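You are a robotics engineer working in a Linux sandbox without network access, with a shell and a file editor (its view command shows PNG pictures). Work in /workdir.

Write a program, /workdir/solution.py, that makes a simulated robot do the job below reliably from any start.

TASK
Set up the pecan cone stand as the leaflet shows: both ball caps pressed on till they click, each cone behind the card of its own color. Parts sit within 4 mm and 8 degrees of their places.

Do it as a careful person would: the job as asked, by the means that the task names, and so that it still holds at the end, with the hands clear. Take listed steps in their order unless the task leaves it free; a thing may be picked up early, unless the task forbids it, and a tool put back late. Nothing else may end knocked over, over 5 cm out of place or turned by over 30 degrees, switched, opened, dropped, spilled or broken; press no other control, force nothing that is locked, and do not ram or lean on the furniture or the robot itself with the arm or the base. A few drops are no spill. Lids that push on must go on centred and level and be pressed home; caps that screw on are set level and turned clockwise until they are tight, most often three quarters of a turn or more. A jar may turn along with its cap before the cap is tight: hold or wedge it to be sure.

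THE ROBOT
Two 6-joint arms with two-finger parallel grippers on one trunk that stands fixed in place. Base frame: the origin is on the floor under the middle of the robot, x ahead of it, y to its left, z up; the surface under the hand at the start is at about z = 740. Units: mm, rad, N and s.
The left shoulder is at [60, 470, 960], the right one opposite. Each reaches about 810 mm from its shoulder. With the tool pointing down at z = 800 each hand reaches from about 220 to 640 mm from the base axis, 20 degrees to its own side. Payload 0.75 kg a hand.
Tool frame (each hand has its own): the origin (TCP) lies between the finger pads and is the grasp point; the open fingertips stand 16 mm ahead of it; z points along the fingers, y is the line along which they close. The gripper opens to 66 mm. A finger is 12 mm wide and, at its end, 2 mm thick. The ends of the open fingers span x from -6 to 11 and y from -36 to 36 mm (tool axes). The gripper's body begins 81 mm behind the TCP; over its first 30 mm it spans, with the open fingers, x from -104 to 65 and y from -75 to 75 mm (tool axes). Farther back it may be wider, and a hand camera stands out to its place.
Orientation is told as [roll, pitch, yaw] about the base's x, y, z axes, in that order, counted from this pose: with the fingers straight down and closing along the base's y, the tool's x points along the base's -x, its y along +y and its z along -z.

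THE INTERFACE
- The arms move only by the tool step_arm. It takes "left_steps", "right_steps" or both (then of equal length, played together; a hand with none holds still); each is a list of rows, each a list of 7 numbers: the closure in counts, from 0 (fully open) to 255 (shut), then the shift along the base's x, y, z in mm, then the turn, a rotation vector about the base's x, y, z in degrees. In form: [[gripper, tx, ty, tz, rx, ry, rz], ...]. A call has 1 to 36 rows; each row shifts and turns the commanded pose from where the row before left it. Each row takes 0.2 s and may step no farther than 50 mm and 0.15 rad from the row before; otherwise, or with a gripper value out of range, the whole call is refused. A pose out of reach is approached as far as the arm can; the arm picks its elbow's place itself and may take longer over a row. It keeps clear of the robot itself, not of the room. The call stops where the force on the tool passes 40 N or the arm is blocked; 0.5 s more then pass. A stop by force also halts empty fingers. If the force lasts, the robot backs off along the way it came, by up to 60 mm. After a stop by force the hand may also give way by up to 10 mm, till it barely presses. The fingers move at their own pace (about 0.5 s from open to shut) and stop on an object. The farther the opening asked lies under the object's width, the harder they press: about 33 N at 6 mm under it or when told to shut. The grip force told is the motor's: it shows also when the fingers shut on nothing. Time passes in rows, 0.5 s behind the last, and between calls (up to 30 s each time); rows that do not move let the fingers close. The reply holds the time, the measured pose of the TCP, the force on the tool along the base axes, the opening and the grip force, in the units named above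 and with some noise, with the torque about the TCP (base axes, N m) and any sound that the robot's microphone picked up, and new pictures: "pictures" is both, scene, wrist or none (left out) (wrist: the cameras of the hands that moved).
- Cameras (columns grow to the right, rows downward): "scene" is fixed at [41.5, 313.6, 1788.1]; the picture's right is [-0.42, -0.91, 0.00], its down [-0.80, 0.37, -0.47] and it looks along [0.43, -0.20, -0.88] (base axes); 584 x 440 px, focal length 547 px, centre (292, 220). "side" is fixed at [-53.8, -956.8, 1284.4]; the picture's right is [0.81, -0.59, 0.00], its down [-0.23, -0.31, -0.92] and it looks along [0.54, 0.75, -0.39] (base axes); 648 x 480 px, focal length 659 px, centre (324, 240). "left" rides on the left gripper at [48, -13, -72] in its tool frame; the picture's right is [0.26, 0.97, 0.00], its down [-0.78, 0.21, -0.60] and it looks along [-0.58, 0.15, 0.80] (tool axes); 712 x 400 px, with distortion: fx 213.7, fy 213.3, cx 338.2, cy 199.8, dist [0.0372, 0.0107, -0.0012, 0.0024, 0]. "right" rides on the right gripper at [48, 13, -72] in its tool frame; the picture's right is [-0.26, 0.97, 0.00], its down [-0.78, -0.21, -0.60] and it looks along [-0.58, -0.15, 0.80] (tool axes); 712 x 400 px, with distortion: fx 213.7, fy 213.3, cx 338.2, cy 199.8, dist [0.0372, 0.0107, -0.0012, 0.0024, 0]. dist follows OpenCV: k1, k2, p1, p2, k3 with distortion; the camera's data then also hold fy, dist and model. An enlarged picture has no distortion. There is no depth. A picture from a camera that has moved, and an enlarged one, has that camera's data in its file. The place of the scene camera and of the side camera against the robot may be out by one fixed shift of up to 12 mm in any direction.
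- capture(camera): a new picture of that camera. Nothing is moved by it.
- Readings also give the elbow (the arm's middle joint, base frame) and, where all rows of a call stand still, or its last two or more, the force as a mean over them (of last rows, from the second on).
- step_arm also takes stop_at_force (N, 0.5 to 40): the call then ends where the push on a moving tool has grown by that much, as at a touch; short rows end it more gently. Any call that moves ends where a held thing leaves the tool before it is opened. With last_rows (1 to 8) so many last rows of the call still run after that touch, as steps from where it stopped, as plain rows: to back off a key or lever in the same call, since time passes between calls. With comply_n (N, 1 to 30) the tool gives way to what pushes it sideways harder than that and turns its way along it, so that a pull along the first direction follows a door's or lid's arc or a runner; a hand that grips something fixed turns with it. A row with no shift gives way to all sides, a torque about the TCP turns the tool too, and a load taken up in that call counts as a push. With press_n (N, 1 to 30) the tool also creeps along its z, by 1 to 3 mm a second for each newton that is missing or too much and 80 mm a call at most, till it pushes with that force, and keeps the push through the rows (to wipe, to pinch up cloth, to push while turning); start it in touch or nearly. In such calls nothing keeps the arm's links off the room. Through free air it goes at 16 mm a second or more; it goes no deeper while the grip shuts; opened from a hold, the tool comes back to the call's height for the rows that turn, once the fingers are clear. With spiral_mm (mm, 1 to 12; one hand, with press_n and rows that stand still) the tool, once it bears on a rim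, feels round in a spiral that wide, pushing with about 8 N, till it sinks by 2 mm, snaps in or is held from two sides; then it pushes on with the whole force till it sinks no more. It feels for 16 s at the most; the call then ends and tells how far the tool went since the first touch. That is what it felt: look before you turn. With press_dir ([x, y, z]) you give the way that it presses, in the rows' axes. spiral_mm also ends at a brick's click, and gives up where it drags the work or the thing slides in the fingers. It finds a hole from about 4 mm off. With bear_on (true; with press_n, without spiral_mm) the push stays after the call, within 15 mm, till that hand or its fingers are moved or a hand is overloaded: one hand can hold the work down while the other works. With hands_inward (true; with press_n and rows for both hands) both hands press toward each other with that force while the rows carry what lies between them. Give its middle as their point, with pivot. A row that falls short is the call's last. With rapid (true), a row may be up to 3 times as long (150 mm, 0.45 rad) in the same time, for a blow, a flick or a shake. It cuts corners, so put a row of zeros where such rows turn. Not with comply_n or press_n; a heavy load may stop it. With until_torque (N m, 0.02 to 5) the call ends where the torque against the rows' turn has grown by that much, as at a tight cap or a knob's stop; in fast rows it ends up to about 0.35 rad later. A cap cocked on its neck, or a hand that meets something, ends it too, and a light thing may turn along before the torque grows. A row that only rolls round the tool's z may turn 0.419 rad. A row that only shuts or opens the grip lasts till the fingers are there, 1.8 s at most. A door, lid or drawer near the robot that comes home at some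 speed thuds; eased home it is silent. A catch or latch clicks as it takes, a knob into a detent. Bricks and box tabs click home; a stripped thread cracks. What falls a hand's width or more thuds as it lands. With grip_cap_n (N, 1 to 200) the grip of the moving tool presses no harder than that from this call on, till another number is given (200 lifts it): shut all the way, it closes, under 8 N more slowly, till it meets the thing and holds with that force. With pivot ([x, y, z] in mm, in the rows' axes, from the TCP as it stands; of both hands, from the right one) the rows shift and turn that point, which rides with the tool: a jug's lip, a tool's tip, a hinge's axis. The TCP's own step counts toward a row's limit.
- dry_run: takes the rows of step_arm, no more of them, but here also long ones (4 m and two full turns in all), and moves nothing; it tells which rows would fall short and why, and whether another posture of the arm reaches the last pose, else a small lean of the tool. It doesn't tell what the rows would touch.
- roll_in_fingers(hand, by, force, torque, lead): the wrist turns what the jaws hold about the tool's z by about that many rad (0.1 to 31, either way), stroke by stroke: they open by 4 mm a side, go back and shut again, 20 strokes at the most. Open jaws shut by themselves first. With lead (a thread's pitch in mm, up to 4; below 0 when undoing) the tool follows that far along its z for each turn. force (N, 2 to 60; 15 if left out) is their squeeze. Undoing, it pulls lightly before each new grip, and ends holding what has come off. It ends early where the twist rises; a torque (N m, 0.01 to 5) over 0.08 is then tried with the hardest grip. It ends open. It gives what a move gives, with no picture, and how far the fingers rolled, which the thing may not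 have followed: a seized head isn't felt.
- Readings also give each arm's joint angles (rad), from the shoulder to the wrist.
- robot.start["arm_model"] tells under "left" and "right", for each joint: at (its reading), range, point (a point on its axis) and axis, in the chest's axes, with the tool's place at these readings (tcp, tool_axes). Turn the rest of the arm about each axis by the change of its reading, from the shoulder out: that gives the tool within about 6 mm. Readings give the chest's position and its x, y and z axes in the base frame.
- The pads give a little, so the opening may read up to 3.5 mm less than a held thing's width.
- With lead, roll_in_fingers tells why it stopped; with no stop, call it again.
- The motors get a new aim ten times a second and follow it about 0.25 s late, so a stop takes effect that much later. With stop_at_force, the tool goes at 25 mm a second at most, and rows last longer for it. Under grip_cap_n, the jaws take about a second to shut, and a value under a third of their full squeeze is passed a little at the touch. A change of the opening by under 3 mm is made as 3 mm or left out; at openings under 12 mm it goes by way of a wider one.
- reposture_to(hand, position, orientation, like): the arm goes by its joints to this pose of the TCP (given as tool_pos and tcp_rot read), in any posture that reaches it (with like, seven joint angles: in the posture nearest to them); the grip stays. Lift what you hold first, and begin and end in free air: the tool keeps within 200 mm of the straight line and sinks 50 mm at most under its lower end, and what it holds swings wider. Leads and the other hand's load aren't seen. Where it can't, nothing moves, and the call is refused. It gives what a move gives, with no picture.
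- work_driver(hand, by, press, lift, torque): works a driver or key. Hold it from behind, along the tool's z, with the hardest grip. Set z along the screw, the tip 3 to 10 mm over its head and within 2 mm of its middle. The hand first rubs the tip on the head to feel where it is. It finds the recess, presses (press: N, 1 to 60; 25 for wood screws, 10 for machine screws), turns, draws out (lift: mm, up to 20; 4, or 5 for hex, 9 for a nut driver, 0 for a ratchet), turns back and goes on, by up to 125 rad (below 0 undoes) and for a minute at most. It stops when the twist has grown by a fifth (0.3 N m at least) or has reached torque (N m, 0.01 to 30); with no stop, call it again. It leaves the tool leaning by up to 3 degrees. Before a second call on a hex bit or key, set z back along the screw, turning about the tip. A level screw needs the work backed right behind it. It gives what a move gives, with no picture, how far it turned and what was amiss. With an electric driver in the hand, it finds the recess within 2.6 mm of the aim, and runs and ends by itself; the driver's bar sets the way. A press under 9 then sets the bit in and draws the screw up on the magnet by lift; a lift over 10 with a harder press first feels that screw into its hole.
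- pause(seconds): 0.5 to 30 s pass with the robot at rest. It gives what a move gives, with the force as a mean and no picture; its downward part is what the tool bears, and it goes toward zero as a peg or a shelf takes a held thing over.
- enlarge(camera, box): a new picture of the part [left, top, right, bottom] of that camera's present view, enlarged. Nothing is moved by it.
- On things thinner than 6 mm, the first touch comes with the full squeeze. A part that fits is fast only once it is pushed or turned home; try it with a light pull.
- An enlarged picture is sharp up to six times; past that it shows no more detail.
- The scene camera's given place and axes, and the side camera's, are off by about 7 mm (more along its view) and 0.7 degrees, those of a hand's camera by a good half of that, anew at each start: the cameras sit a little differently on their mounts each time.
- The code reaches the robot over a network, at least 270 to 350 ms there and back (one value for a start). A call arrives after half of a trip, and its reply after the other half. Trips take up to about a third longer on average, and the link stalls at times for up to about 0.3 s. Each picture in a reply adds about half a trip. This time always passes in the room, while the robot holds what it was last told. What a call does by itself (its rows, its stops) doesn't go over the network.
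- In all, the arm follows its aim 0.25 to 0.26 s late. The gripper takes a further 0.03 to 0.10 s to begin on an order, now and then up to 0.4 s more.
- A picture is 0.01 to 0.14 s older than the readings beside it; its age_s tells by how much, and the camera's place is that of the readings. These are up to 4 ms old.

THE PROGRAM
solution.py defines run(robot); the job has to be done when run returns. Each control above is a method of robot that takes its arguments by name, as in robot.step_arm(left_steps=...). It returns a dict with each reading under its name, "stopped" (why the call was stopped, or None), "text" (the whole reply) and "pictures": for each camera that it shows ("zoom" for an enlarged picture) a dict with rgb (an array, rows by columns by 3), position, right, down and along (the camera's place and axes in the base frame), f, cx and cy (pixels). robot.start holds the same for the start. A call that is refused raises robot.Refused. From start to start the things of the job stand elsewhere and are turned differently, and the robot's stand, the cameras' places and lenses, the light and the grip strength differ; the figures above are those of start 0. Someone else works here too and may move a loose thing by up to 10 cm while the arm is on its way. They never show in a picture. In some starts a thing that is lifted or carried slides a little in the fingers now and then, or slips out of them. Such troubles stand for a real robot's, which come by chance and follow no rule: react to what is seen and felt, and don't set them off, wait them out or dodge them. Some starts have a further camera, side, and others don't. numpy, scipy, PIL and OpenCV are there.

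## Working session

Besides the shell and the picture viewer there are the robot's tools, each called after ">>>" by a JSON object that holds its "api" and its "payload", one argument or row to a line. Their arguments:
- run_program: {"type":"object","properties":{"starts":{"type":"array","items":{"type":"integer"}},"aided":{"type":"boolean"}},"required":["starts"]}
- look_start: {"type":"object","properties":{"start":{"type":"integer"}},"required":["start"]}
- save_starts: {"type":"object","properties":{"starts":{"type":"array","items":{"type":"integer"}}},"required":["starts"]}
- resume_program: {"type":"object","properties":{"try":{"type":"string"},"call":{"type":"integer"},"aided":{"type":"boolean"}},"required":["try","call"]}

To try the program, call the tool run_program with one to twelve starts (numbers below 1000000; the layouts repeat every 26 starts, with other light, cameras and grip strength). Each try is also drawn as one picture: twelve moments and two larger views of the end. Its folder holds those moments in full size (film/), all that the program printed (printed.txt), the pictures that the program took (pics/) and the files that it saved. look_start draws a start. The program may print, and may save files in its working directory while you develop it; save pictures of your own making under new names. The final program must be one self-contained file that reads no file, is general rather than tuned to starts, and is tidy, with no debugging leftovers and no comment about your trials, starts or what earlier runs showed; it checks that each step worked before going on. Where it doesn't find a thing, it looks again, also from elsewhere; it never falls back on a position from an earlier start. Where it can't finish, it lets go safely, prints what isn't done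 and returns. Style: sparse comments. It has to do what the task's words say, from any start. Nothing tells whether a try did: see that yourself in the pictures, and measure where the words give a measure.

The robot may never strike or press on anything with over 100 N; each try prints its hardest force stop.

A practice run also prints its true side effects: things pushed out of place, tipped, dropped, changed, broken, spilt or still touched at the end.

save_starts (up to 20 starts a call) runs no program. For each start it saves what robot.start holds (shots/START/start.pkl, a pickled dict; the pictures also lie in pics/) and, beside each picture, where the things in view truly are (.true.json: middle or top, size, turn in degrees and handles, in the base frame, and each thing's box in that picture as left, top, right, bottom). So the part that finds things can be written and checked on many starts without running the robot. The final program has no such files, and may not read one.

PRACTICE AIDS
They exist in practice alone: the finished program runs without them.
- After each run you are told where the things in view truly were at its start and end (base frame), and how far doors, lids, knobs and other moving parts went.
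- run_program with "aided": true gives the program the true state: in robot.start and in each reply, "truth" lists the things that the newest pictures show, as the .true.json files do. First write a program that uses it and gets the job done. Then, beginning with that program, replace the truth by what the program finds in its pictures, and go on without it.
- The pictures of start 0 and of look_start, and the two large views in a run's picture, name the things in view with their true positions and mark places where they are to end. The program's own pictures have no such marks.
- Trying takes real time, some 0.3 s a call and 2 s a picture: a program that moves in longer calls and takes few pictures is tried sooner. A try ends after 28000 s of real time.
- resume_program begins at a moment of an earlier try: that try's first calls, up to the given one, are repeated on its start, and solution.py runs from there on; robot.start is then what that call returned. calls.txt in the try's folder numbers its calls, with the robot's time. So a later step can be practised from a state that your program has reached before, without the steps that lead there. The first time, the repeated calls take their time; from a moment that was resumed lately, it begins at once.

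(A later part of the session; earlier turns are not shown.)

```bash
cd /workdir; cat src/e_arm.py src/f_sight.py
```

```text
# ---------------------------------------------------------------- arms

UPPER, FORE, HAND, BEND = 305.94, 300.0, 199.7, 0.1974
LOW, HIGH = np.array([[-2.0, -1.5, 0.42, -2.7, 0.2, -2.98], [2.0, 1.17, 2.9, 2.7, 2.14, 2.98]])
SIDES = {"left": -1.0, "right": 1.0}
TIP, OPEN = np.array([3.5, 0.0, 16.0]), 66.0

# how far each joint trails its aim (rad): by the weights' levers, by friction and by torque (N m)
SAG = np.array([[0, 0, 0, 0], [-47.6, -28.1, -4.6, 3.3], [0, -33.6, -15.5, -4.9],
                [0, 0, -43.4, 5.9], [0, 0, -17.4, -2.5], [0, 0, 0, 6.8]]) / 1000
FRICTION = np.array([1.8, 10.5, 7.0, 1.2, 3.0, 2.2]) / 1000
REVERSAL = np.array([3, 0.7, 1.5, 5, 4, 4]) / 1000
SOFTNESS = 1 / np.array([60.0, 265, 227, 56, 150, 56])

# spread of what calibration finds: joint offsets, flex of shoulder and elbow, the camera's mount, height
ERRORS = np.r_[rad([1.5, 1, 1, 3, 2, 3]), 0.01, 0.01, 4, 4, 6, rad([0.4, 0.4, 0.4]), 2]


def shoulder(side):
    return np.array([60.0, -470.0 * side, 960.0])


def chain(side, q):
    """The tool's pose, the joints' axes, a point on each, and the frames of upper arm and forearm."""
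    waist = rz(side * q[0])
    upper, fore = waist @ ry(q[1] + BEND), waist @ ry(q[1] + q[2])
    rolled = fore @ rz(side * q[3])
    R = rolled @ ry(q[4]) @ rz(side * q[5])
    top = shoulder(side)
    elbow = top + upper[:, 2] * UPPER
    wrist = elbow + fore[:, 2] * FORE
    axes = np.array([side * Z, waist[:, 1], waist[:, 1], side * fore[:, 2], rolled[:, 1], side * R[:, 2]])
    points = np.array([top, top, elbow, wrist, wrist, wrist])
    return pose(R, wrist + R[:, 2] * HAND), axes, points, (pose(upper, top), pose(rolled, elbow))


def forward(side, q):
    return chain(side, q)[0]


def jacobian(side, q, pivot):
    _, axes, points, _ = chain(side, q)
    return np.vstack([np.cross(axes, pivot - points).T, axes.T])


def inverse(side, T):
    """Joint angles for one or many poses, with the elbow up and the wrist bent forward; straight if out of reach."""
    x, y, z = np.moveaxis(T[..., :3, 3] - HAND * T[..., :3, 2] - shoulder(side), -1, 0)
    d = np.clip(np.sqrt(x * x + y * y + z * z), 100, UPPER + FORE - 0.01)
    heading, pitch = np.arctan2(y, x), np.arctan2(np.hypot(x, y), z)
    q1 = pitch - np.arccos((UPPER ** 2 + d * d - FORE ** 2) / (2 * UPPER * d)) - BEND
    pitch = pitch + np.arccos((FORE ** 2 + d * d - UPPER ** 2) / (2 * FORE * d))
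    c, s, cp, sp = (f(a)[..., None] for a in (heading, pitch) for f in (np.cos, np.sin))
    ahead, across, up = c * T[..., 0, :3] + s * T[..., 1, :3], c * T[..., 1, :3] - s * T[..., 0, :3], T[..., 2, :3]
    under, along = cp * ahead - sp * up, sp * ahead + cp * up
    return np.stack([side * heading, q1, pitch - q1, side * np.arctan2(across[..., 2], under[..., 2]),
                     np.arccos(np.clip(along[..., 2], -1, 1)), side * np.arctan2(along[..., 1], -along[..., 0])], -1)


def levers(side, q):
    """For each joint, the levers (m) of weights at elbow, wrist, along the tool and beside it."""
    T, axes, points, _ = chain(side, q)
    arms = np.array([points[2] - points[1], points[3] - points[2], 200 * T[:3, 2], 200 * T[:3, 0]])
    carried = np.arange(6)[:, None] <= [1, 2, 5, 5]
    return axes @ np.cross(Z, arms).T * carried / 1000


def body(margin, blur, *solids, pitch=6.0):
    """A thing without edges to look for, given by convex solids and the room to be kept round it."""
    shape = Shape()
    for corners in solids:
        shape.solid(corners)
    thing = Thing("body", T=np.eye(4), shape=shape.bound(pitch))
    thing.margin, thing.blur = margin, blur
    return thing


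def slices(*levels):
    return [(x, y, z) for xs, ys, zs in levels for x in xs for y in ys for z in zs]


def arm_bodies(side):
    """Two fingers, hand, forearm and upper arm."""
    fingers = []
    for s in (1, -1):
        tip, pad = ((-1.5, 8.5), (0, 2 * s), [16]), ((-7, 11.5), (1.5 * s, 8 * s), [0])
        neck, root = ((-21, 19), (5 * s, 22 * s), [-38]), ((-22, 26), (6 * s, 29 * s), (-52, -81))
        fingers.append(body(1.0, 1.5, slices(tip, pad, neck), slices(neck, root), pitch=3.0))
    hand = body(4.0, 3.0, slices(((-24, 24), (-75, 75), (-108, -81))), slices(((-33, 33), (-38, 38), (-215, -95))),
                slices(((36, 64), (13 * side - 13, 13 * side + 13), (-96, -66))),
                slices(((-100, -56), (-23, 23), [-92]), ((-106, -30), (-23, 23), [-112]), ((-70, -30), (-23, 23), [-138])))
    fore = body(12.0, 8.0, slices(((-25, 25), (-25, 25), (0, 190))), slices(((-28, 28), (-38, 38), (190, 325))), pitch=15.0)
    upper = body(15.0, 10.0, slices(((-85, 30), (-40, 40), (0, 335))), pitch=25.0)
    return fingers + [hand, fore, upper]


class Trouble(Exception):
    """A step didn't go as planned; the thing at hand is then looked for and taken up anew."""


class Arm:
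    """One arm. Its true pose T is its reading, put right by the calibration and by the last look."""

    def __init__(self, robot, name):
        self.robot, self.name, self.side = robot, name, SIDES[name]
        self.errors, self.bias = np.zeros(len(ERRORS)), np.zeros(6)
        self.bodies, self.ghosts = arm_bodies(self.side), arm_bodies(self.side)
        self.held, self.grip, self.closure, self.heard = None, None, 0, ""
        # for each joint: what it trails beyond sag and friction, and the way it last went
        self.trail, self.way = np.zeros(6), np.zeros(6)
        self.note(robot.start)
        self.mount = inv(forward(self.side, self.q)) @ camera_pose(robot.start["pictures"][name])
        self.aim, self.aim_known = forward(self.side, self.q), False

    def note(self, reply):
        roll, pitch, yaw = reply[self.name + "_tcp_rot"]
        self.width = reply[self.name + "_gripper_width"]
        self.stand_at(pose(rz(yaw) @ ry(pitch) @ rx(roll) @ DOWN, reply[self.name + "_tool_pos"]))

    def stand_at(self, reading):
        self.q = inverse(self.side, reading)
        self.update()

    def update(self):
        self.T = self.place(self.bodies, self.q, self.width)
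        if self.held:
            self.held.T = self.T @ self.grip

    def flexed(self, q, errors):
        q = q + errors[:6]
        q[1:3] += errors[6:8] * (levers(self.side, q)[1:3, :2].sum(1) - [0.4, 0.25]) / 0.25
        return q

    def place(self, bodies, q, width):
        """Puts the bodies where the arm is at these readings; gives the tool's pose."""
        T, _, _, (upper, fore) = chain(self.side, self.flexed(q, self.errors))
        T = twist(self.bias + np.r_[0, 0, self.errors[14], 0, 0, 0], T[:3, 3]) @ T
        for thing, frame in zip(bodies, (T @ at(y=width / 2), T @ at(y=-width / 2), T, fore, upper)):
            thing.T = frame
        return T

    def camera_on(self, T, errors):
        return T @ twist(errors[8:14], self.mount[:3, 3]) @ self.mount

    def camera_at(self, q, errors):
        return self.camera_on(at(z=errors[14]) @ forward(self.side, self.flexed(q, errors)), errors)

    def solve(self, T):
        """The readings at which the tool is truly at T, or None."""
        q = inverse(self.side, twist(-self.bias - np.r_[0, 0, self.errors[14], 0, 0, 0], T[:3, 3]) @ T)
        if q[2] < BEND + 0.05:
            return None
        q -= self.errors[:6]
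        q -= self.flexed(q, self.errors) - q - self.errors[:6]
        return q if (q > LOW).all() and (q < HIGH).all() else None

    def sag(self, q):
        return (levers(self.side, q) * SAG).sum(1)

    def aim_for(self, q, force=np.zeros(3)):
        torque = jacobian(self.side, q, forward(self.side, q)[:3, 3])[:3].T @ force / 1000
        return q + self.sag(q) + self.trail + FRICTION * self.way + SOFTNESS * torque

    def play(self, aims, **options):
        """Sends joint aims as rows of the tool's pose; tells whether all of them ran."""
        self.heard = ""
        for first in range(0, len(aims), 36):
            rows = []
            for q in aims[first:first + 36]:
                T = forward(self.side, q)
                step = np.r_[T[:3, 3] - self.aim[:3, 3], deg(rotvec(T[:3, :3] @ self.aim[:3, :3].T))]
                step /= max(1, norm(step[:3]) / 49, norm(step[3:]) / 8.5)
                rows.append([self.closure, *step.tolist()])
                self.aim = pose(rot(rad(step[3:])) @ self.aim[:3, :3], self.aim[:3, 3] + step[:3])
            reply = self.robot.step_arm(**{self.name + "_steps": rows}, **options)
            self.note(reply)
            self.heard += reply["text"].lower()
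            if reply["stopped"]:
                self.aim, self.aim_known = forward(self.side, self.q), False
                return False
        return True

    def reset_aim(self):
        """Tells the robot outright where to aim; in free air only."""
        self.way[:] = 0
        self.aim = forward(self.side, self.aim_for(self.q))
        angles = Rotation.from_matrix(self.aim[:3, :3] @ DOWN).as_euler("xyz")
        self.note(self.robot.reposture_to(hand=self.name, position=self.aim[:3, 3].tolist(), orientation=angles.tolist()))
        self.aim_known = True

    def follow(self, path, free=True):
        """Runs through joint readings. What the joints still lack after a move in free air is learned."""
        if not self.aim_known and free:
            self.reset_aim()
        aims, before = [], self.q
        for q in path:
            self.way = np.clip(self.way + (q - before) / REVERSAL, -1, 1)
            aims.append(self.aim_for(q))
            before = q
        if not self.play(aims + aims[-1:]):
            raise Trouble(f"the {self.name} arm was stopped")
        if free:
            self.trail = np.clip(self.trail + 0.55 * (path[-1] - self.q), -0.02, 0.02)

    def straight(self, A, B, speed):
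        """Joint readings along the line from A to B at speed mm a row, or None beyond the reach."""
        xi = untwist(B @ inv(A), A[:3, 3])
        path = [self.solve(between(A, B, t)) for t in eased(max(norm(xi[:3]), 300 * norm(xi[3:])) / speed)]
        if any(q is None for q in path) or abs(np.diff([path[0]] + path, axis=0)).max() > 1:
            return None
        return path

    def move(self, *poses, speed=15.0, free=True):
        paths = [self.straight(A, B, speed) for A, B in zip((self.T,) + poses, poses)]
        if None in paths:
            raise Trouble(f"out of the {self.name} arm's reach")
        self.follow(sum(paths, []), free)

    def descend(self, T, lift=7.0):
        """Comes down to T, always from the same side, as the joints stick."""
        inward = unit((shoulder(self.side) - T[:3, 3]) * [1, 1, 0])
        self.move(pose(p=lift * Z + 2.5 * (inward + np.cross(Z, inward))) @ T, raised(T, 0.7 * lift), T, speed=5)

    def push(self, *forces):
        """Bears down where the tool stands, with one force (N) after the other."""
        self.way = np.sign(np.linalg.solve(jacobian(self.side, self.q, self.T[:3, 3]), -np.eye(6)[2])) * [0, 1, 1, 0, 0, 0]
        if not self.play([self.aim_for(self.q, -force * Z) for force in forces]):
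            raise Trouble(f"the {self.name} arm was stopped")

    def hold(self, thing, grip):
        """Takes it that the thing sits in the fingers at grip, but may have slid along the pads."""
        self.held, self.grip, tool = thing, grip, inv(grip)
        thing.sit(self, grip, spread((1.0, 0.4, 1.0), (0.7, 1.5, 0.5), tool[:3, :3]), apply(tool, TIP))
        self.update()

    def miss(self, T, points):
        """How far points that ride with the tool are from where they would be with the tool at T."""
        return apply(T, points) - apply(self.T, points)

    def set_fingers(self, width, force=200):
        self.closure = int(np.clip(round((OPEN - width) / 0.2588), 0, 255))
        row = [self.closure, 0, 0, 0, 0, 0, 0]
        self.note(self.robot.step_arm(**{self.name + "_steps": [row] * (3 if force > 100 else 7)}, grip_cap_n=force))


def eased(rows):
    """Shares of a way of so many full rows, with a gentle start and end."""
    n = int(np.ceil(rows)) + (2 if rows > 1 else 0)
    steps = np.minimum(np.minimum(np.arange(n) + 1, n - np.arange(n) - 0.3) / 2.2, 1) if n > 1 else np.ones(1)
    return np.cumsum(steps) / steps.sum()


# ---------------------------------------------------------------- what is where

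KIT = (("rack", None, 1), ("base", None, 1), ("shelf", None, 2), ("sign", "dark", 1), ("cone", "red", 2),
       ("cone", "green", 2), ("cone", "blue", 2), ("cap", "red", 2), ("leaflet", "white", 1))
WORK_MIDDLE, WORK_HALF = np.array([520.0, 0.0, TABLE]), np.array([330.0, 520.0])


def round_about(centre, half, height=0.0):
    """The corners of a box that stands on centre."""
    half = half * np.ones(2)
    return np.array(slices(((-half[0], half[0]), (-half[1], half[1]), (0, height)))) + centre


class Calibration:
    """The errors of an arm, as a freedom of the views of its camera."""

    def __init__(self, arm):
        self.arm, self.z, self.readings = arm, np.zeros(len(ERRORS)), {}

    def set(self, z):
        for view, q in self.readings.items():
            view.T = squared_up(self.arm.camera_at(q, z * ERRORS) @ inv(self.arm.camera_at(q, self.z * ERRORS)) @ view.T)
        self.z, self.arm.errors = z, z * ERRORS
        self.arm.update()

    def slopes(self, q):
        T = self.arm.camera_at(q, self.z * ERRORS)
        moved = (self.arm.camera_at(q, (self.z + d) * ERRORS) for d in np.eye(len(ERRORS)) * 1e-3)
        return np.array([untwist(M @ inv(T), T[:3, 3]) for M in moved]).T * 1e3

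    def motion(self, trace):
        if trace.view not in self.readings:
            return np.zeros((len(trace), len(ERRORS)))
        return -trace.motion(trace.view.eye) @ self.slopes(self.readings[trace.view])


class Scene:
    """The things on the table and the cameras that keep track of them."""

    def __init__(self, robot):
        self.robot, self.things, self.edge = robot, [], None
        self.arms = {name: Arm(robot, name) for name in SIDES}
        self.lenses = {name: View(picture) for name, picture in robot.start["pictures"].items()}
        self.fixed = {name: lens.T for name, lens in self.lenses.items() if name not in SIDES}

    def all(self, kind, paint=None):
        return [t for t in self.things if t.kind == kind and paint in (None, t.paint)]

    def family(self, thing):
        return [thing] + [member for t in self.things if t.on is thing for member in self.family(t)]

    def screens(self):
        return [part for arm in self.arms.values() for part in arm.bodies]

    def lens(self, camera):
        arm, like = self.arms.get(camera), self.lenses[camera]
        T = arm.camera_on(arm.T, arm.errors) if arm else self.fixed[camera]
        return Lens(T, like.f, like.c, like.w, like.h, self.screens())

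    def snap(self, camera, P):
        """A picture of the camera, enlarged to hold the points P."""
        lens = self.lens(camera)
        size = np.array([lens.w, lens.h])
        uv = np.clip(lens.project(np.asarray(P))[0], 0, size)
        half = size / 2 * np.clip((np.ptp(uv, axis=0) / size).max(), 1 / 6, 1)
        middle = np.clip((uv.min(0) + uv.max(0)) / 2, half, size - half)
        box = np.r_[middle - half, middle + half].round().astype(int).tolist()
        view = View(self.robot.enlarge(camera=camera, box=box)["pictures"]["zoom"], camera)
        if camera in self.arms:
            self.arms[camera].stand_at(view.T @ inv(self.arms[camera].mount))
        view.T, view.screens = self.lens(camera).T, [copy(part) for part in self.screens()]
        return view

    def missing(self):
        return [(kind, paint) for kind, paint, count in KIT for _ in range(count - len(self.all(kind, paint)))]

    def gather(self, views):
        """Adds those things of the kit that are still missing and show in the views."""
        for kind, paint in dict.fromkeys(self.missing()):
            make = stocked_rack if kind == "rack" else lambda: [Thing(kind, paint, np.eye(4))]
            fits = [fit for view in views for fit in detect(view, make(), WORK_MIDDLE, WORK_HALF, self.things)]
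            for sure, T in sorted(fits, key=lambda fit: -fit[0]):
                group = make()
                put(group, T)
                if sure > 0.7 and (kind, paint) in self.missing() and all(gap(group[0], t, 0) > -5 for t in self.things):
                    self.things += group

    def find_edge(self, views):
        """Where the table ends on the robot's side."""
        xs = np.arange(360.0, 150, -3)
        P = np.array([[(x, y, TABLE) for y in range(-400, 500, 20)] for x in xs])
        drops = []
        for view in views:
            v, u, shown = view.pixels(P)
            light = np.where(shown & ~view.covered(self.things)[v, u], tone(view.smooth[v, u])[..., 0], np.nan)
            drops.append(light[:-4] - light[4:])
        drops = np.hstack(drops)
        steep = ((drops > 0.15).sum(1) > 0.6 * np.isfinite(drops).sum(1) + 3)
        nearest = min(apply(t.T, t.shape.wires)[:, 0].min() for t in self.things)
        self.edge = min(xs[4:][steep].max() + 3, nearest) if steep.any() else nearest

    def freedom(self, thing, scale):
        if thing.on is None:
            return Freedom(self.family(thing), sliding(0.6, 0.35) * scale, thing.middle)
        home = thing.on.T @ thing.seat
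        pivot = apply(home, thing.pivot)
        L = np.kron(np.eye(2), home[:3, :3]) @ thing.play * scale
        return Freedom(self.family(thing), L, pivot, untwist(thing.T @ inv(home), pivot))

    def look(self, cameras, P, focus):
        """Fits all that shows round the points P to new pictures.

        focus tells for some things how many times their usual play they may be off; gives how sure each of them is."""
        return self.fit([self.snap(camera, P) for camera in cameras], focus)

    def fit(self, views, focus):
        movable = views + self.things + [part for view in views for part in view.screens]
        before = [m.T for m in movable]
        groups = [[t for t in self.family(thing) if t is thing or t not in focus] for thing in focus]
        groups.append([t for t in self.things if not any(t in group for group in groups)])
        best = None
        for wide in (False, True):
            for m, T in zip(movable, before):
                m.T = T
            arms = {}
            for name, arm in self.arms.items():
                riding = [m for v in views if v.camera == name for m in (v, *v.screens)] + [arm.held] * bool(arm.held)
                if riding:
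                    arms[arm] = Freedom(riding, spread(1.2, 0.3) * (1 + wide), arm.T[:3, 3] - arm.bias[:3], arm.bias)
            cameras = [Freedom([v], spread(0.6, 0.05), next(iter(focus)).middle) for v in views if v.camera in self.fixed]
            own = {thing: self.freedom(thing, focus.get(thing, 1)) for thing in self.things}
            traced = lambda: [[Trace(v, group, self.things, most=300) for v in views] for group in groups if group]
            traces = traced()
            if wide:
                for freedom in arms.values():
                    marks = [t for t in traces[-1] if t.view in freedom.members and len(t) > 80]
                    search(marks, freedom)
                for thing, some in zip(focus, traces):
                    search(some, own[thing])
                traces = traced()
            freedoms = [*arms.values(), *cameras, *own.values()]
            refine(sum(traces, []), freedoms, (5, 4, 3))
            traces = traced()
            refine(sum(traces, []), freedoms, (2, 2))
            sure = [quality(some, thing) for thing, some in zip(focus, traces)]
            merit = np.mean(sure) + 0.5 * support(traces[-1]) - 0.03 * wide
            if best is None or merit > best[0]:
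                best = merit, sure, [m.T for m in movable], {arm: f.L @ f.z for arm, f in arms.items()}
            if min(sure) > 0.8:
                break
        _, sure, poses, biases = best
        for m, T in zip(movable, poses):
            m.T = squared_up(T)
        for arm, bias in biases.items():
            arm.bias = bias
            if arm.held:
                arm.grip = squared_up(inv(arm.place(arm.bodies, arm.q, arm.width)) @ arm.held.T)
            arm.update()
        return sure
```

```bash
cd /workdir; cat src/g_motion.py src/h_plan.py
```

```text
# ---------------------------------------------------------------- getting about

SWEEP = np.array([550, 550, 450, 220, 220, 150])
CALIBRATION_VIEWS = (((420, -300, 960), 0, 0, 0), ((430, -250, 960), 90, 0, 0), ((430, -250, 960), -70, 0, 0),
                     ((450, -120, 960), -30, 30, 50), ((330, -120, 950), 50, 0, 0), ((400, -80, 950), 50, 35, 50),
                     ((300, -100, 950), 140, 20, 50), ((330, -330, 980), 20, 35, 30), ((400, -200, 960), 30, 30, 80),
                     ((380, -150, 980), -20, 15, 0), ((450, -200, 990), 110, 25, 20), ((350, -220, 970), 60, 40, 30))


def pointing(position, yaw=0.0, lean=0.0, toward=0.0):
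    """A tool pose: fingers down, turned by yaw, then leaning toward a heading; in degrees."""
    return pose(rot(rz(rad(toward)) @ -Y * rad(lean)) @ rz(rad(yaw)) @ DOWN, position)


class Cell(Scene):
    """The scene, with ways through it for the arms."""

    def __init__(self, robot):
        super().__init__(robot)
        self.table = body(0.0, 0.0, slices(((0, 1200), (-1200, 900), (600, TABLE))), pitch=5000)
        # the robot's own platform, and what lies to both sides of the work
        self.bounds = [body(margin, 0.0, slices(limits), pitch=5000) for margin, limits in (
            (5.0, ((-300, 172), (-700, 700), (600, 835))), (-20.0, ((-300, 1200), (590, 900), (600, 2000))),
            (5.0, ((200, 1200), (-1200, -590), (600, 860))))]
        self.parks = {}

    def other(self, arm):
        return next(a for a in self.arms.values() if a is not arm)

    def room(self, arm, q, width, others, limit, load=None):
        """The least room, beyond their margins, between others and the arm at q with a load (shape and grip)."""
        T = arm.place(arm.ghosts, q, width)
        moving = arm.ghosts + ([Thing("load", T=T @ load[1], shape=load[0])] if load else [])
        apart = norm(np.array([m.middle for m in moving])[:, None] - [o.middle for o in others], axis=2)
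        apart -= np.add.outer([m.shape.radius for m in moving], [o.shape.radius for o in others])
        for i, k in zip(*np.nonzero(apart < limit + 30)):
            margin = moving[i].margin + others[k].margin
            limit = min(limit, gap(moving[i], others[k], limit + margin) - margin)
        return limit

    def obstacles(self, *without):
        return [t for t in self.things if t not in without] + self.bounds + [self.table]

    def route(self, arm, goal, apart):
        """Joint readings to pass through on a clear way to goal, or None; there the arms are so far apart."""
        load = arm.held and (arm.held.shape, arm.grip)
        others = self.obstacles(arm.held) + self.other(arm).bodies
        room = lambda q, limit: self.room(arm, q, arm.width, others, limit, load)
        if self.room(arm, goal, arm.width, self.other(arm).bodies, apart, load) < apart:
            return None
        ends = [(q, room(q, 25)) for q in (arm.q, goal)]
        known = {}

        def clear(a, b):
            length, gone = norm((b - a) * SWEEP), 0
            while gone < length:
                q = a + (b - a) * gone / length
                need = min(20, *(r - 1.5 + 0.1 * norm((q - end) * SWEEP) for end, r in ends))
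                spare = room(q, need + 40) - need
                if spare < 0:
                    return False
                gone += spare + max(need, 5) * 0.7
            return True

        def above(q, height, inward):
            T = arm.place(arm.ghosts, q, arm.width)
            T[2, 3] = max(T[2, 3], height)
            toward = unit((shoulder(arm.side) - T[:3, 3]) * [1, 1, 0])
            ways = (arm.solve(pose(p=toward * d) @ T) for d in range(inward, inward + 200, 20))
            return next((way for way in ways if way is not None), q)

        options = [[arm.q, goal]]
        for height in (830, 880, 930, 990, 1050, 1110):
            for inward in (0, 100, 200):
                a, b = above(arm.q, height, 0), above(goal, height, 0)
                via = [above(arm.q, height, inward), above(goal, height, inward)]
                options += [[arm.q, via[0], goal], [arm.q, via[1], goal], [arm.q, *via, goal], [arm.q, a, *via, b, goal]]
        options.sort(key=lambda o: norm(np.diff(o, axis=0) * SWEEP, axis=1).sum())
        rng = np.random.default_rng(0)
        for height in (880, 950, 1030, 1100) * 12:
            a, b = above(arm.q, height, 0), above(goal, height, 0)
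            via = np.clip(a + (b - a) * rng.random(6) + rng.normal(size=6) * 0.2, LOW + 0.1, HIGH - 0.1)
            options.append([arm.q, a, via, b, goal])
        for option in options:
            for a, b in zip(option, option[1:]):
                key = a.tobytes() + b.tobytes()
                if key not in known:
                    known[key] = clear(a, b)
                if not known[key]:
                    break
            else:
                return option
        return None

    def travel(self, arm, T, giving_way=True):
        """Takes the tool to T by a clear way; the other arm makes room if it has to."""
        if not arm.aim_known:
            arm.reset_aim()
        if norm(T[:3, 3] - arm.T[:3, 3]) > 80:
            arm.bias = np.zeros(6)
            arm.update()
        goal = arm.solve(T)
        if goal is None:
            raise Trouble(f"out of the {arm.name} arm's reach")
        route = self.route(arm, goal, 30 if giving_way else 2)
        if route is None and giving_way:
            self.park(self.other(arm))
            route = self.route(arm, goal, 2)
        if route is None:
            raise Trouble(f"no clear way for the {arm.name} arm")
        path = []
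        for a, b in zip(route, route[1:]):
            rows = max(norm((b - a) * SWEEP) / 38, norm(b - a) / 0.12)
            if rows > 0.05:
                path += [a + (b - a) * t for t in eased(rows)]
        arm.follow(path or [goal])

    def park(self, arm):
        self.travel(arm, self.parks[arm.name], giving_way=False)

    def parking_places(self, arm):
        """Poses out of the way, those first that hide least of the table from the fixed cameras."""
        P = WORK_MIDDLE + np.c_[np.mgrid[-280:281:40, -480:481:40].reshape(2, -1).T, np.zeros(15 * 25)]
        places = []
        for heading in (-70, -40, -10, 20, 50) if arm.side > 0 else (-5, -25, -45):
            T = pointing(shoulder(arm.side) + rz(rad(heading)) @ [270, 0, 110], heading)
            arm.place(arm.ghosts, arm.solve(T), OPEN)
            hidden = sum((~in_sight(eye[:3, 3], P, arm.ghosts)).mean() * (1 if name == "scene" else 0.3)
                         for name, eye in self.fixed.items())
            places.append((hidden + 0.0002 * arm.side * heading, T))
        return [T for _, T in sorted(places, key=lambda place: place[0])]

    def overview(self, camera):
        views = [self.snap(camera, round_about(np.array([500, y, TABLE]), (260, 200))) for y in (300, 20, -270)]
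        for view in views:
            view.doubt = (12.0, 0.5)
        return views

    def survey(self):
        """Finds the kit, and calibrates the cameras and the arms on it."""
        places = {name: self.parking_places(arm) for name, arm in self.arms.items()}
        views = []
        for turn in (1, 0):
            self.parks = {name: some[0 if turn else -1] for name, some in places.items()}
            for name, arm in self.arms.items():
                self.travel(arm, self.parks[name])
            views += self.overview("scene")
            self.gather(views[-3:])
            if len(self.missing()) < 4:
                break
        if len(self.missing()) > 9:
            raise Trouble("the kit isn't to be seen")
        self.parks = {name: some[0] for name, some in places.items()}
        views = self.calibrate(views)
        self.find_edge(views)
        for thing in [t for t in self.things if t.on is None]:
            traces = [Trace(view, self.family(thing), self.things) for view in views]
            if max(quality([trace], thing) * (len(trace) > 10) for trace in traces) < 0.6 or support(traces) < 0.4:
                self.things = [t for t in self.things if t not in self.family(thing)]
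        self.gather(views)

    def calibrate(self, views):
        fits = {name: Calibration(arm) for name, arm in self.arms.items()}
        freedoms = [*fits.values(), Freedom(self.things, sliding(15, 0.8), WORK_MIDDLE)]
        freedoms += [self.freedom(thing, 5) for thing in self.things if thing.on is None]
        marks = [t for t in self.things if t.kind != "leaflet"]
        freedoms.append(Freedom(views, spread(9, 0.7), views[0].eye))
        traces = [Trace(view, marks) for view in views]
        doubt = refine(traces, freedoms, (5, 4, 3))
        for k, (name, arm) in enumerate(self.arms.items()):
            fit, own = fits[name], slice(k * len(ERRORS), (k + 1) * len(ERRORS))
            for (x, y, z), yaw, lean, toward in CALIBRATION_VIEWS:
                if len(fit.readings) == 8:
                    break
                try:
                    self.travel(arm, pointing((x, y if arm.side > 0 else 80 - y, z), arm.side * yaw, lean, arm.side * toward))
                except Trouble:
                    continue
                view = self.snap(name, apply(self.lens(name).T, [(-100, -93, 100), (110, 30, 100)]))
                J, expected = fit.slopes(arm.q), view.T
                S = J @ doubt[own, own] @ J.T + spread(2.5, 0.5) ** 2 + spread((12, 12, 0), 0) ** 2 * (not fit.readings)
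                free = Freedom([view] + view.screens, 1.3 * np.linalg.cholesky(S), view.eye)
                search([Trace(view, marks)], free, 1500)
                trace = Trace(view, marks)
                refine([trace], [free], (5, 4, 3, 2))
                if support([trace]) > 0.55:
                    eye = expected[:3, 3]
                    freedoms.append(Freedom([view], spread(0.4, 0.08), eye, untwist(view.T @ inv(expected), eye)))
                    fit.readings[view] = arm.q
                    traces.append(trace)
                    doubt = refine(traces, freedoms, (3, 2))
            self.park(arm)
            if len(fit.readings) < 5:
                raise Trouble(f"the {name} arm couldn't be calibrated")
        for camera in self.fixed.keys() - {"scene"}:
            some = [Trace(view, marks) for view in self.overview(camera)]
            free = Freedom([trace.view for trace in some], spread(10, 0.7), self.fixed[camera][:3, 3])
            search(some, free, 1500)
            refine(some, [free], (5, 4, 3, 2))
            if support(some) > 0.6:
                freedoms.append(free)
                traces += some
        views = [trace.view for trace in traces]
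        refine([Trace(view, marks) for view in views], freedoms, (3, 2, 2))
        self.fixed = {view.camera: view.T for view in views if view.camera in self.fixed}
        return views


# ---------------------------------------------------------------- holds

def pinch(point, closing, approach):
    R = np.column_stack([np.cross(closing, approach), closing, approach])
    return pose(R, point - R @ TIP)


class Grips:
    """The ways to hold a kind of thing, as tool poses in its frame; turns leave the thing looking the same."""

    def __init__(self, kind, closing, width, opening, rise, points, leans, turns=1, past=0.0, force=200):
        self.closing, self.width, self.opening, self.rise, self.force = closing, width, opening, rise, force
        self.turns = np.array([at(yaw=2 * np.pi * k / turns) for k in range(turns)])
        hand, thing = arm_bodies(1)[2], Thing(kind, T=np.eye(4))
        poses, costs = [], []
        for point, cost in points:
            for lean in rad(leans):
                approach = rot(closing * lean) @ -Z
                lift = 5 * abs(np.sin(lean)) * (point[2] < 5)
                for sense in (1, -1):
                    hand.T = pinch(np.array(point) + past * approach + lift * Z, sense * closing, approach)
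                    if gap(hand, thing, 10) > 6:
                        poses.append(hand.T)
                        costs.append(cost + 0.6 * lean ** 2)
        self.poses, self.costs = np.array(poses), np.array(costs)


def both_ways(most, step):
    return np.arange(-most, most + 1, step)


LIFTS = {
    "board": Grips("board", X, 10, 22, 50, [((0, 5, 66), 0), ((0, 25, 88), 0.3), ((0, -20, 66), 0.3)], both_ways(50, 10)),
    "shelf": Grips("shelf", Y, 54, 66, 30, [((0, 0, 2.5), 0)], both_ways(40, 10), turns=2),
    "cap": Grips("cap", Y, 23.6, 36, 35, [((0, 0, 10.9), 0)], range(0, 51, 10), turns=24, past=4),
    "cone": Grips("cone", Y, 41, 58, 40, [((0, 0, 95), 0)], range(20, 111, 10), turns=24, past=5, force=12),
    "post": Grips("post", Y, 18, 32, 40, [((0, 0, 60), 0)], range(0, 91, 10), turns=24, past=5),
    "sign": Grips("sign", Y, 16, 34, 35, [((x, 0, 26), abs(x) / 40) for x in (-50, -25, 0, 25, 50)], both_ways(60, 15)),
    "card": Grips("card", Y, 2, 14, 25, [((0, 0, 34), 0)], both_ways(30, 10))}
LIFTS["sign"].turns = LIFTS["shelf"].turns
SLIDES = {
    "base": Grips("base", X, 10.4, 17.5, 35, [((u, v, 9), abs(v) / 200) for u in (-122.8, 122.8) for v in (-36, 0, 62)],
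                  both_ways(45, 15)),
    "sign": Grips("sign", Y, 16, 40, 35, [((x, 0, 24), abs(x) / 200) for x in (-112, -70, 70, 112)], both_ways(60, 15))}


def strain(arm, T):
    """How near to their limits tool poses bring the joints; infinite beyond them."""
    q = inverse(arm.side, T) - arm.errors[:6]
    spare = np.minimum(q - LOW, HIGH - q)
    return np.where(spare.min(-1) > 0.04, 6 * (np.maximum(0.4 - spare, 0) ** 2).sum(-1), np.inf)


class Stances:
    """What it costs an arm to hold a thing at each of many poses, by grip and turn; room is checked on demand."""

    def __init__(self, cell, arm, thing, poses, grips, rise, extra=0.0):
        self.cell, self.arm, self.thing, self.poses, self.grips, self.rise = cell, arm, thing, np.array(poses), grips, rise
        self.holds = grips.turns[None] @ grips.poses[:, None]
        tools = self.poses[0] @ self.holds
        fit = (abs(tools[..., 2, 1]) < 0.3) & (tools[..., 2, 2] < 0.2)
        crooked = 6 * tools[fit][:, 2, 1] ** 2
        tools = self.poses[:, None] @ self.holds[fit]
        self.cost = np.full((len(poses),) + fit.shape, np.inf)
        self.cost[:, fit] = (strain(arm, tools) + strain(arm, raised(tools, rise + 8))) / 2 + crooked
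        self.cost += np.reshape(extra, (-1, 1, 1)) + grips.costs[:, None] / 2
        self.best, self.checked = self.cost.min(2), set()

    def hold(self, p, g):
        return self.holds[g, self.cost[p, g].argmin()]

    def confirm(self, p, g):
        """Whether the best turn for this pose and grip is known to have room; else its cost is put right."""
        key = p, g, self.cost[p, g].argmin()
        if key in self.checked:
            return True
        self.checked.add(key)
        self.cost[key] += self.cell.crowding(self.arm, self.thing, self.poses[p] @ self.holds[key[1:]], self.grips, self.rise)
        self.best[p, g] = self.cost[p, g].min()
        return False


def resting(x, y, yaw, level=TABLE):
    """Many poses on a level."""
    T = np.zeros(np.shape(x) + (4, 4)) + at(z=level)
    T[..., 0, 0], T[..., 0, 1], T[..., 0, 3] = np.cos(yaw), -np.sin(yaw), x
    T[..., 1, 0], T[..., 1, 1], T[..., 1, 3] = np.sin(yaw), np.cos(yaw), y
    return T


def footprint(thing, poses):
    """For many poses of a thing, points that cover what it takes up of the table."""
    P = np.vstack(thing.shape.corners)
    outline = P[ConvexHull(apply(poses[0], P)[:, :2]).vertices]
    rim = np.vstack([np.linspace(a, b, int(norm(b - a) / 14) + 1, endpoint=False)
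                     for a, b in zip(outline, np.roll(outline, 1, 0))])
    P = np.vstack([rim[::k] * share + outline.mean(0) * (1 - share) for k, share in ((1, 1), (2, 0.7), (3, 0.4), (9, 0.1))])
    return P @ poses[:, :2, :3].transpose(0, 2, 1) + poses[:, None, :2, 3]


def floor_room(prints, things):
    """The least distance on the table between each footprint and the things."""
    free = np.ones((600, 400), np.uint8)
    cells = lambda P: np.round((P + [0, 900]) / 3).astype(np.int32)
    for thing in things:
        for corners in thing.shape.corners:
            cv2.fillConvexPoly(free, cv2.convexHull(cells(apply(thing.T, corners)[:, :2])), 0)
    cell = np.clip(cells(prints), 0, [399, 599])
    return 3 * np.minimum(cv2.distanceTransform(free, cv2.DIST_L2, 5), 99)[cell[..., 1], cell[..., 0]].min(-1)


# ---------------------------------------------------------------- plans

class Planner(Cell):
    """Works out which arm takes a thing how, and where it goes next."""

    def crowding(self, arm, thing, tool, grips, rise):
        """What the lack of room for the open hand costs, at a tool pose and above it."""
        others, room = self.obstacles(thing)[:-1], 12.0
        for height in (0, rise / 2, rise):
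            q = arm.solve(raised(tool, height))
            if q is None:
                return np.inf
            room = self.room(arm, q, grips.opening, others, room)
            if room < 0 or any(gap(part, self.table, 20) < part.margin for part in arm.ghosts[2:4]):
                return np.inf
        return (1 - room / 12) ** 2

    def stances(self, thing, poses, rise=0.0, extra=0.0):
        grips = LIFTS[thing.kind]
        return [Stances(self, arm, thing, poses, grips, max(rise, grips.rise), extra) for arm in self.arms.values()]

    def direct(self, starts, ends):
        """The cheapest carry by one arm: cost, arm, hold, and the pose of the thing at its end."""
        for _ in range(3000):
            costs = np.array([a.best[0] + b.best for a, b in zip(starts, ends)])
            k, p, g = np.unravel_index(costs.argmin(), costs.shape)
            if costs[k, p, g] == np.inf:
                break
            if starts[k].confirm(0, g) and ends[k].confirm(p, g):
                return costs[k, p, g], starts[k].arm, starts[k].hold(0, g), ends[k].poses[p]
        return np.inf, None, None, None

    def by_table(self, starts, stops, ends):
        """The cheapest carry to a stop from which another carry leads to the end; given like a direct one."""
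        for _ in range(3000):
            first, second = (np.hstack([a.best[0] + b.best for a, b in zip(some, stops)]) for some in (starts, ends))
            costs = first.min(1) + second.min(1)
            p = costs.argmin()
            if costs[p] == np.inf:
                break
            (k, g), (j, h) = (divmod(leg[p].argmin(), leg.shape[1] // 2) for leg in (first, second))
            if starts[k].confirm(0, g) and ends[j].confirm(0, h) and stops[k].confirm(p, g) and stops[j].confirm(p, h):
                return costs[p], starts[k].arm, starts[k].hold(0, g), stops[k].poses[p]
        return np.inf, None, None, None

    def by_hand(self, thing, starts, ends):
        """The cheapest way from hand to hand: cost, giver, its hold, the pose of the thing, and the taker's hold."""
        x, y, z, yaw = np.mgrid[290:400:50, -140:61:100, 1010:1071:60, 0:360:30].reshape(4, -1)
        poses = resting(x, y, rad(yaw))
        poses[:, 2, 3] = z
        grips = copy(LIFTS[thing.kind])
        grips.turns = grips.turns[:1]
        air = [Stances(self, arm, thing, poses, grips, 10) for arm in self.arms.values()]
        costs = np.array([(starts[k].best[0] + air[k].best)[:, :, None] + (ends[1 - k].best[0] + air[1 - k].best)[:, None]
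                          for k in (0, 1)])
        tips = grips.poses[:, :3, :3] @ TIP + grips.poses[:, :3, 3]
        costs[..., norm(tips[:, None] - tips, axis=2) < 40] = np.inf
        for _ in range(1500):
            k, p, g, h = np.unravel_index(costs.argmin(), costs.shape)
            if costs[k, p, g, h] == np.inf:
                break
            for some, index, part in ((starts[k], g, costs[k, :, g]), (ends[1 - k], h, costs[k, :, :, h])):
                before = some.best[0, index]
                if not some.confirm(0, index):
                    part += some.best[0, index] - before
                    break
            else:
                giver, taker = air[k].arm, air[1 - k].arm
                q, other = giver.solve(poses[p] @ grips.poses[g]), taker.solve(poses[p] @ grips.poses[h])
                if q is not None and other is not None:
                    giver.place(giver.ghosts, q, grips.opening)
                    if min(gap(a, b, 15) for a in giver.ghosts[:3] for b in self.hand_at(taker, other, grips.opening)) < 15:
                        costs[:, :, g, h] = np.inf
                    elif min(self.room(taker, other, grips.opening, giver.ghosts + self.obstacles(thing), 5),
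                             self.room(giver, q, grips.opening, self.obstacles(thing), 5, (thing.shape, inv(grips.poses[g])))) >= 5:
                        return costs[k, p, g, h], giver, starts[k].hold(0, g), poses[p], (grips.poses[g], grips.poses[h])
                costs[k, p, g, h] = np.inf
        return np.inf, None, None, None, None

    def hand_at(self, arm, q, width):
        arm.place(arm.ghosts, q, width)
        return arm.ghosts[:3]

    def stops(self, thing, keep_clear=()):
        """Stances for laying a thing down on a free spot, or a shelf on the other one."""
        x, y, yaw = np.mgrid[int(self.edge):660:18, -440:441:22, 0:thing.period:15].reshape(3, -1)
        poses = resting(x, y, rad(yaw)) @ RESTS.get(thing.kind, np.eye(4))
        prints = footprint(thing, poses)
        room = floor_room(prints, self.obstacles(*self.family(thing))[:-1] + list(keep_clear))
        extra = np.where(room > 14, (np.maximum(45 - room, 0) / 30) ** 2, np.inf)
        extra += np.where(prints[..., 0].min(1) > self.edge + 6, 0, np.inf)
        extra += norm(poses[:, :2, 3] - thing.T[:2, 3], axis=1) / 1500
        for other in self.all("shelf") * (thing.kind == "shelf"):
            top = raised(other.T, 10)[None]
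            if other is not thing and self.family(other) == [other] and other.on is None \
                    and floor_room(footprint(thing, top), keep_clear)[0] > 8:
                poses, extra = np.vstack([poses, top]), np.r_[extra, 0]
        pick = np.argsort(extra)[:min(np.isfinite(extra).sum(), 2500)]
        if not len(pick):
            raise Trouble(f"there is no room to lay the {thing} down")
        return self.stances(thing, poses[pick], extra=extra[pick])

    def way_over_table(self, thing, worth, movable=()):
        """Poses through which a thing can be slid to where worth, a cost of poses, is least."""
        here = np.r_[thing.T[:2, 3], yaw_of(thing.T)]
        steps = np.mgrid[-24:5, -16:17, 0:36]
        nodes = steps.reshape(3, -1).T * [15, 15, rad(10)] + here
        poses = resting(*nodes.T)
        start = np.flatnonzero(~steps.any(0).ravel())[0]
        prints = footprint(thing, poses)
        room = floor_room(prints, self.obstacles(thing, *movable)[:-1])
        toll = 1 + (np.maximum(28 - room, 0) / 8) ** 2
        for other in movable:
            toll += {"shelf": 0.3, "cap": 1.0}.get(other.kind, 4.0) * (floor_room(prints, [other]) < 14)
        free = np.flatnonzero((room >= min(9, room[start] - 1)) & (nodes[:, 0] >= min(self.edge + 60, here[0])))
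        tools = poses[free, None] @ SLIDES[thing.kind].poses
        holdable = np.zeros((len(nodes), 2 * tools.shape[1]), bool)
        holdable[free] = np.hstack([np.isfinite(strain(arm, tools)) for arm in self.arms.values()])
        links = []
        for step in np.delete(np.mgrid[-1:2, -1:2, -1:2].reshape(3, -1).T, 13, 0):
            ahead = np.ravel_multi_index((np.array(np.unravel_index(free, steps.shape[1:])).T + step).T, steps.shape[1:],
                                         mode=("clip", "clip", "wrap"))
            ok = (holdable[free] & holdable[ahead]).any(1) & (ahead != free)
            links.append(np.c_[free, ahead, 0.02 * norm(step) * (toll[free] + toll[ahead]) / 2][ok])
        a, b, length = np.vstack(links).T
        graph = csr_array((length, (a.astype(np.int32), b.astype(np.int32))), shape=(len(nodes),) * 2)
        costs, before = dijkstra(graph, indices=start, return_predecessors=True)
        reached = np.isfinite(costs)
        costs[reached] += worth(poses[reached]) + 0.15 * toll[reached]
        costs[start] -= 0.3
        way = [costs.argmin()]
        if costs[way[0]] == np.inf:
            return None
        while way[0] != start:
            way.insert(0, before[way[0]])
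        return poses[way]
```

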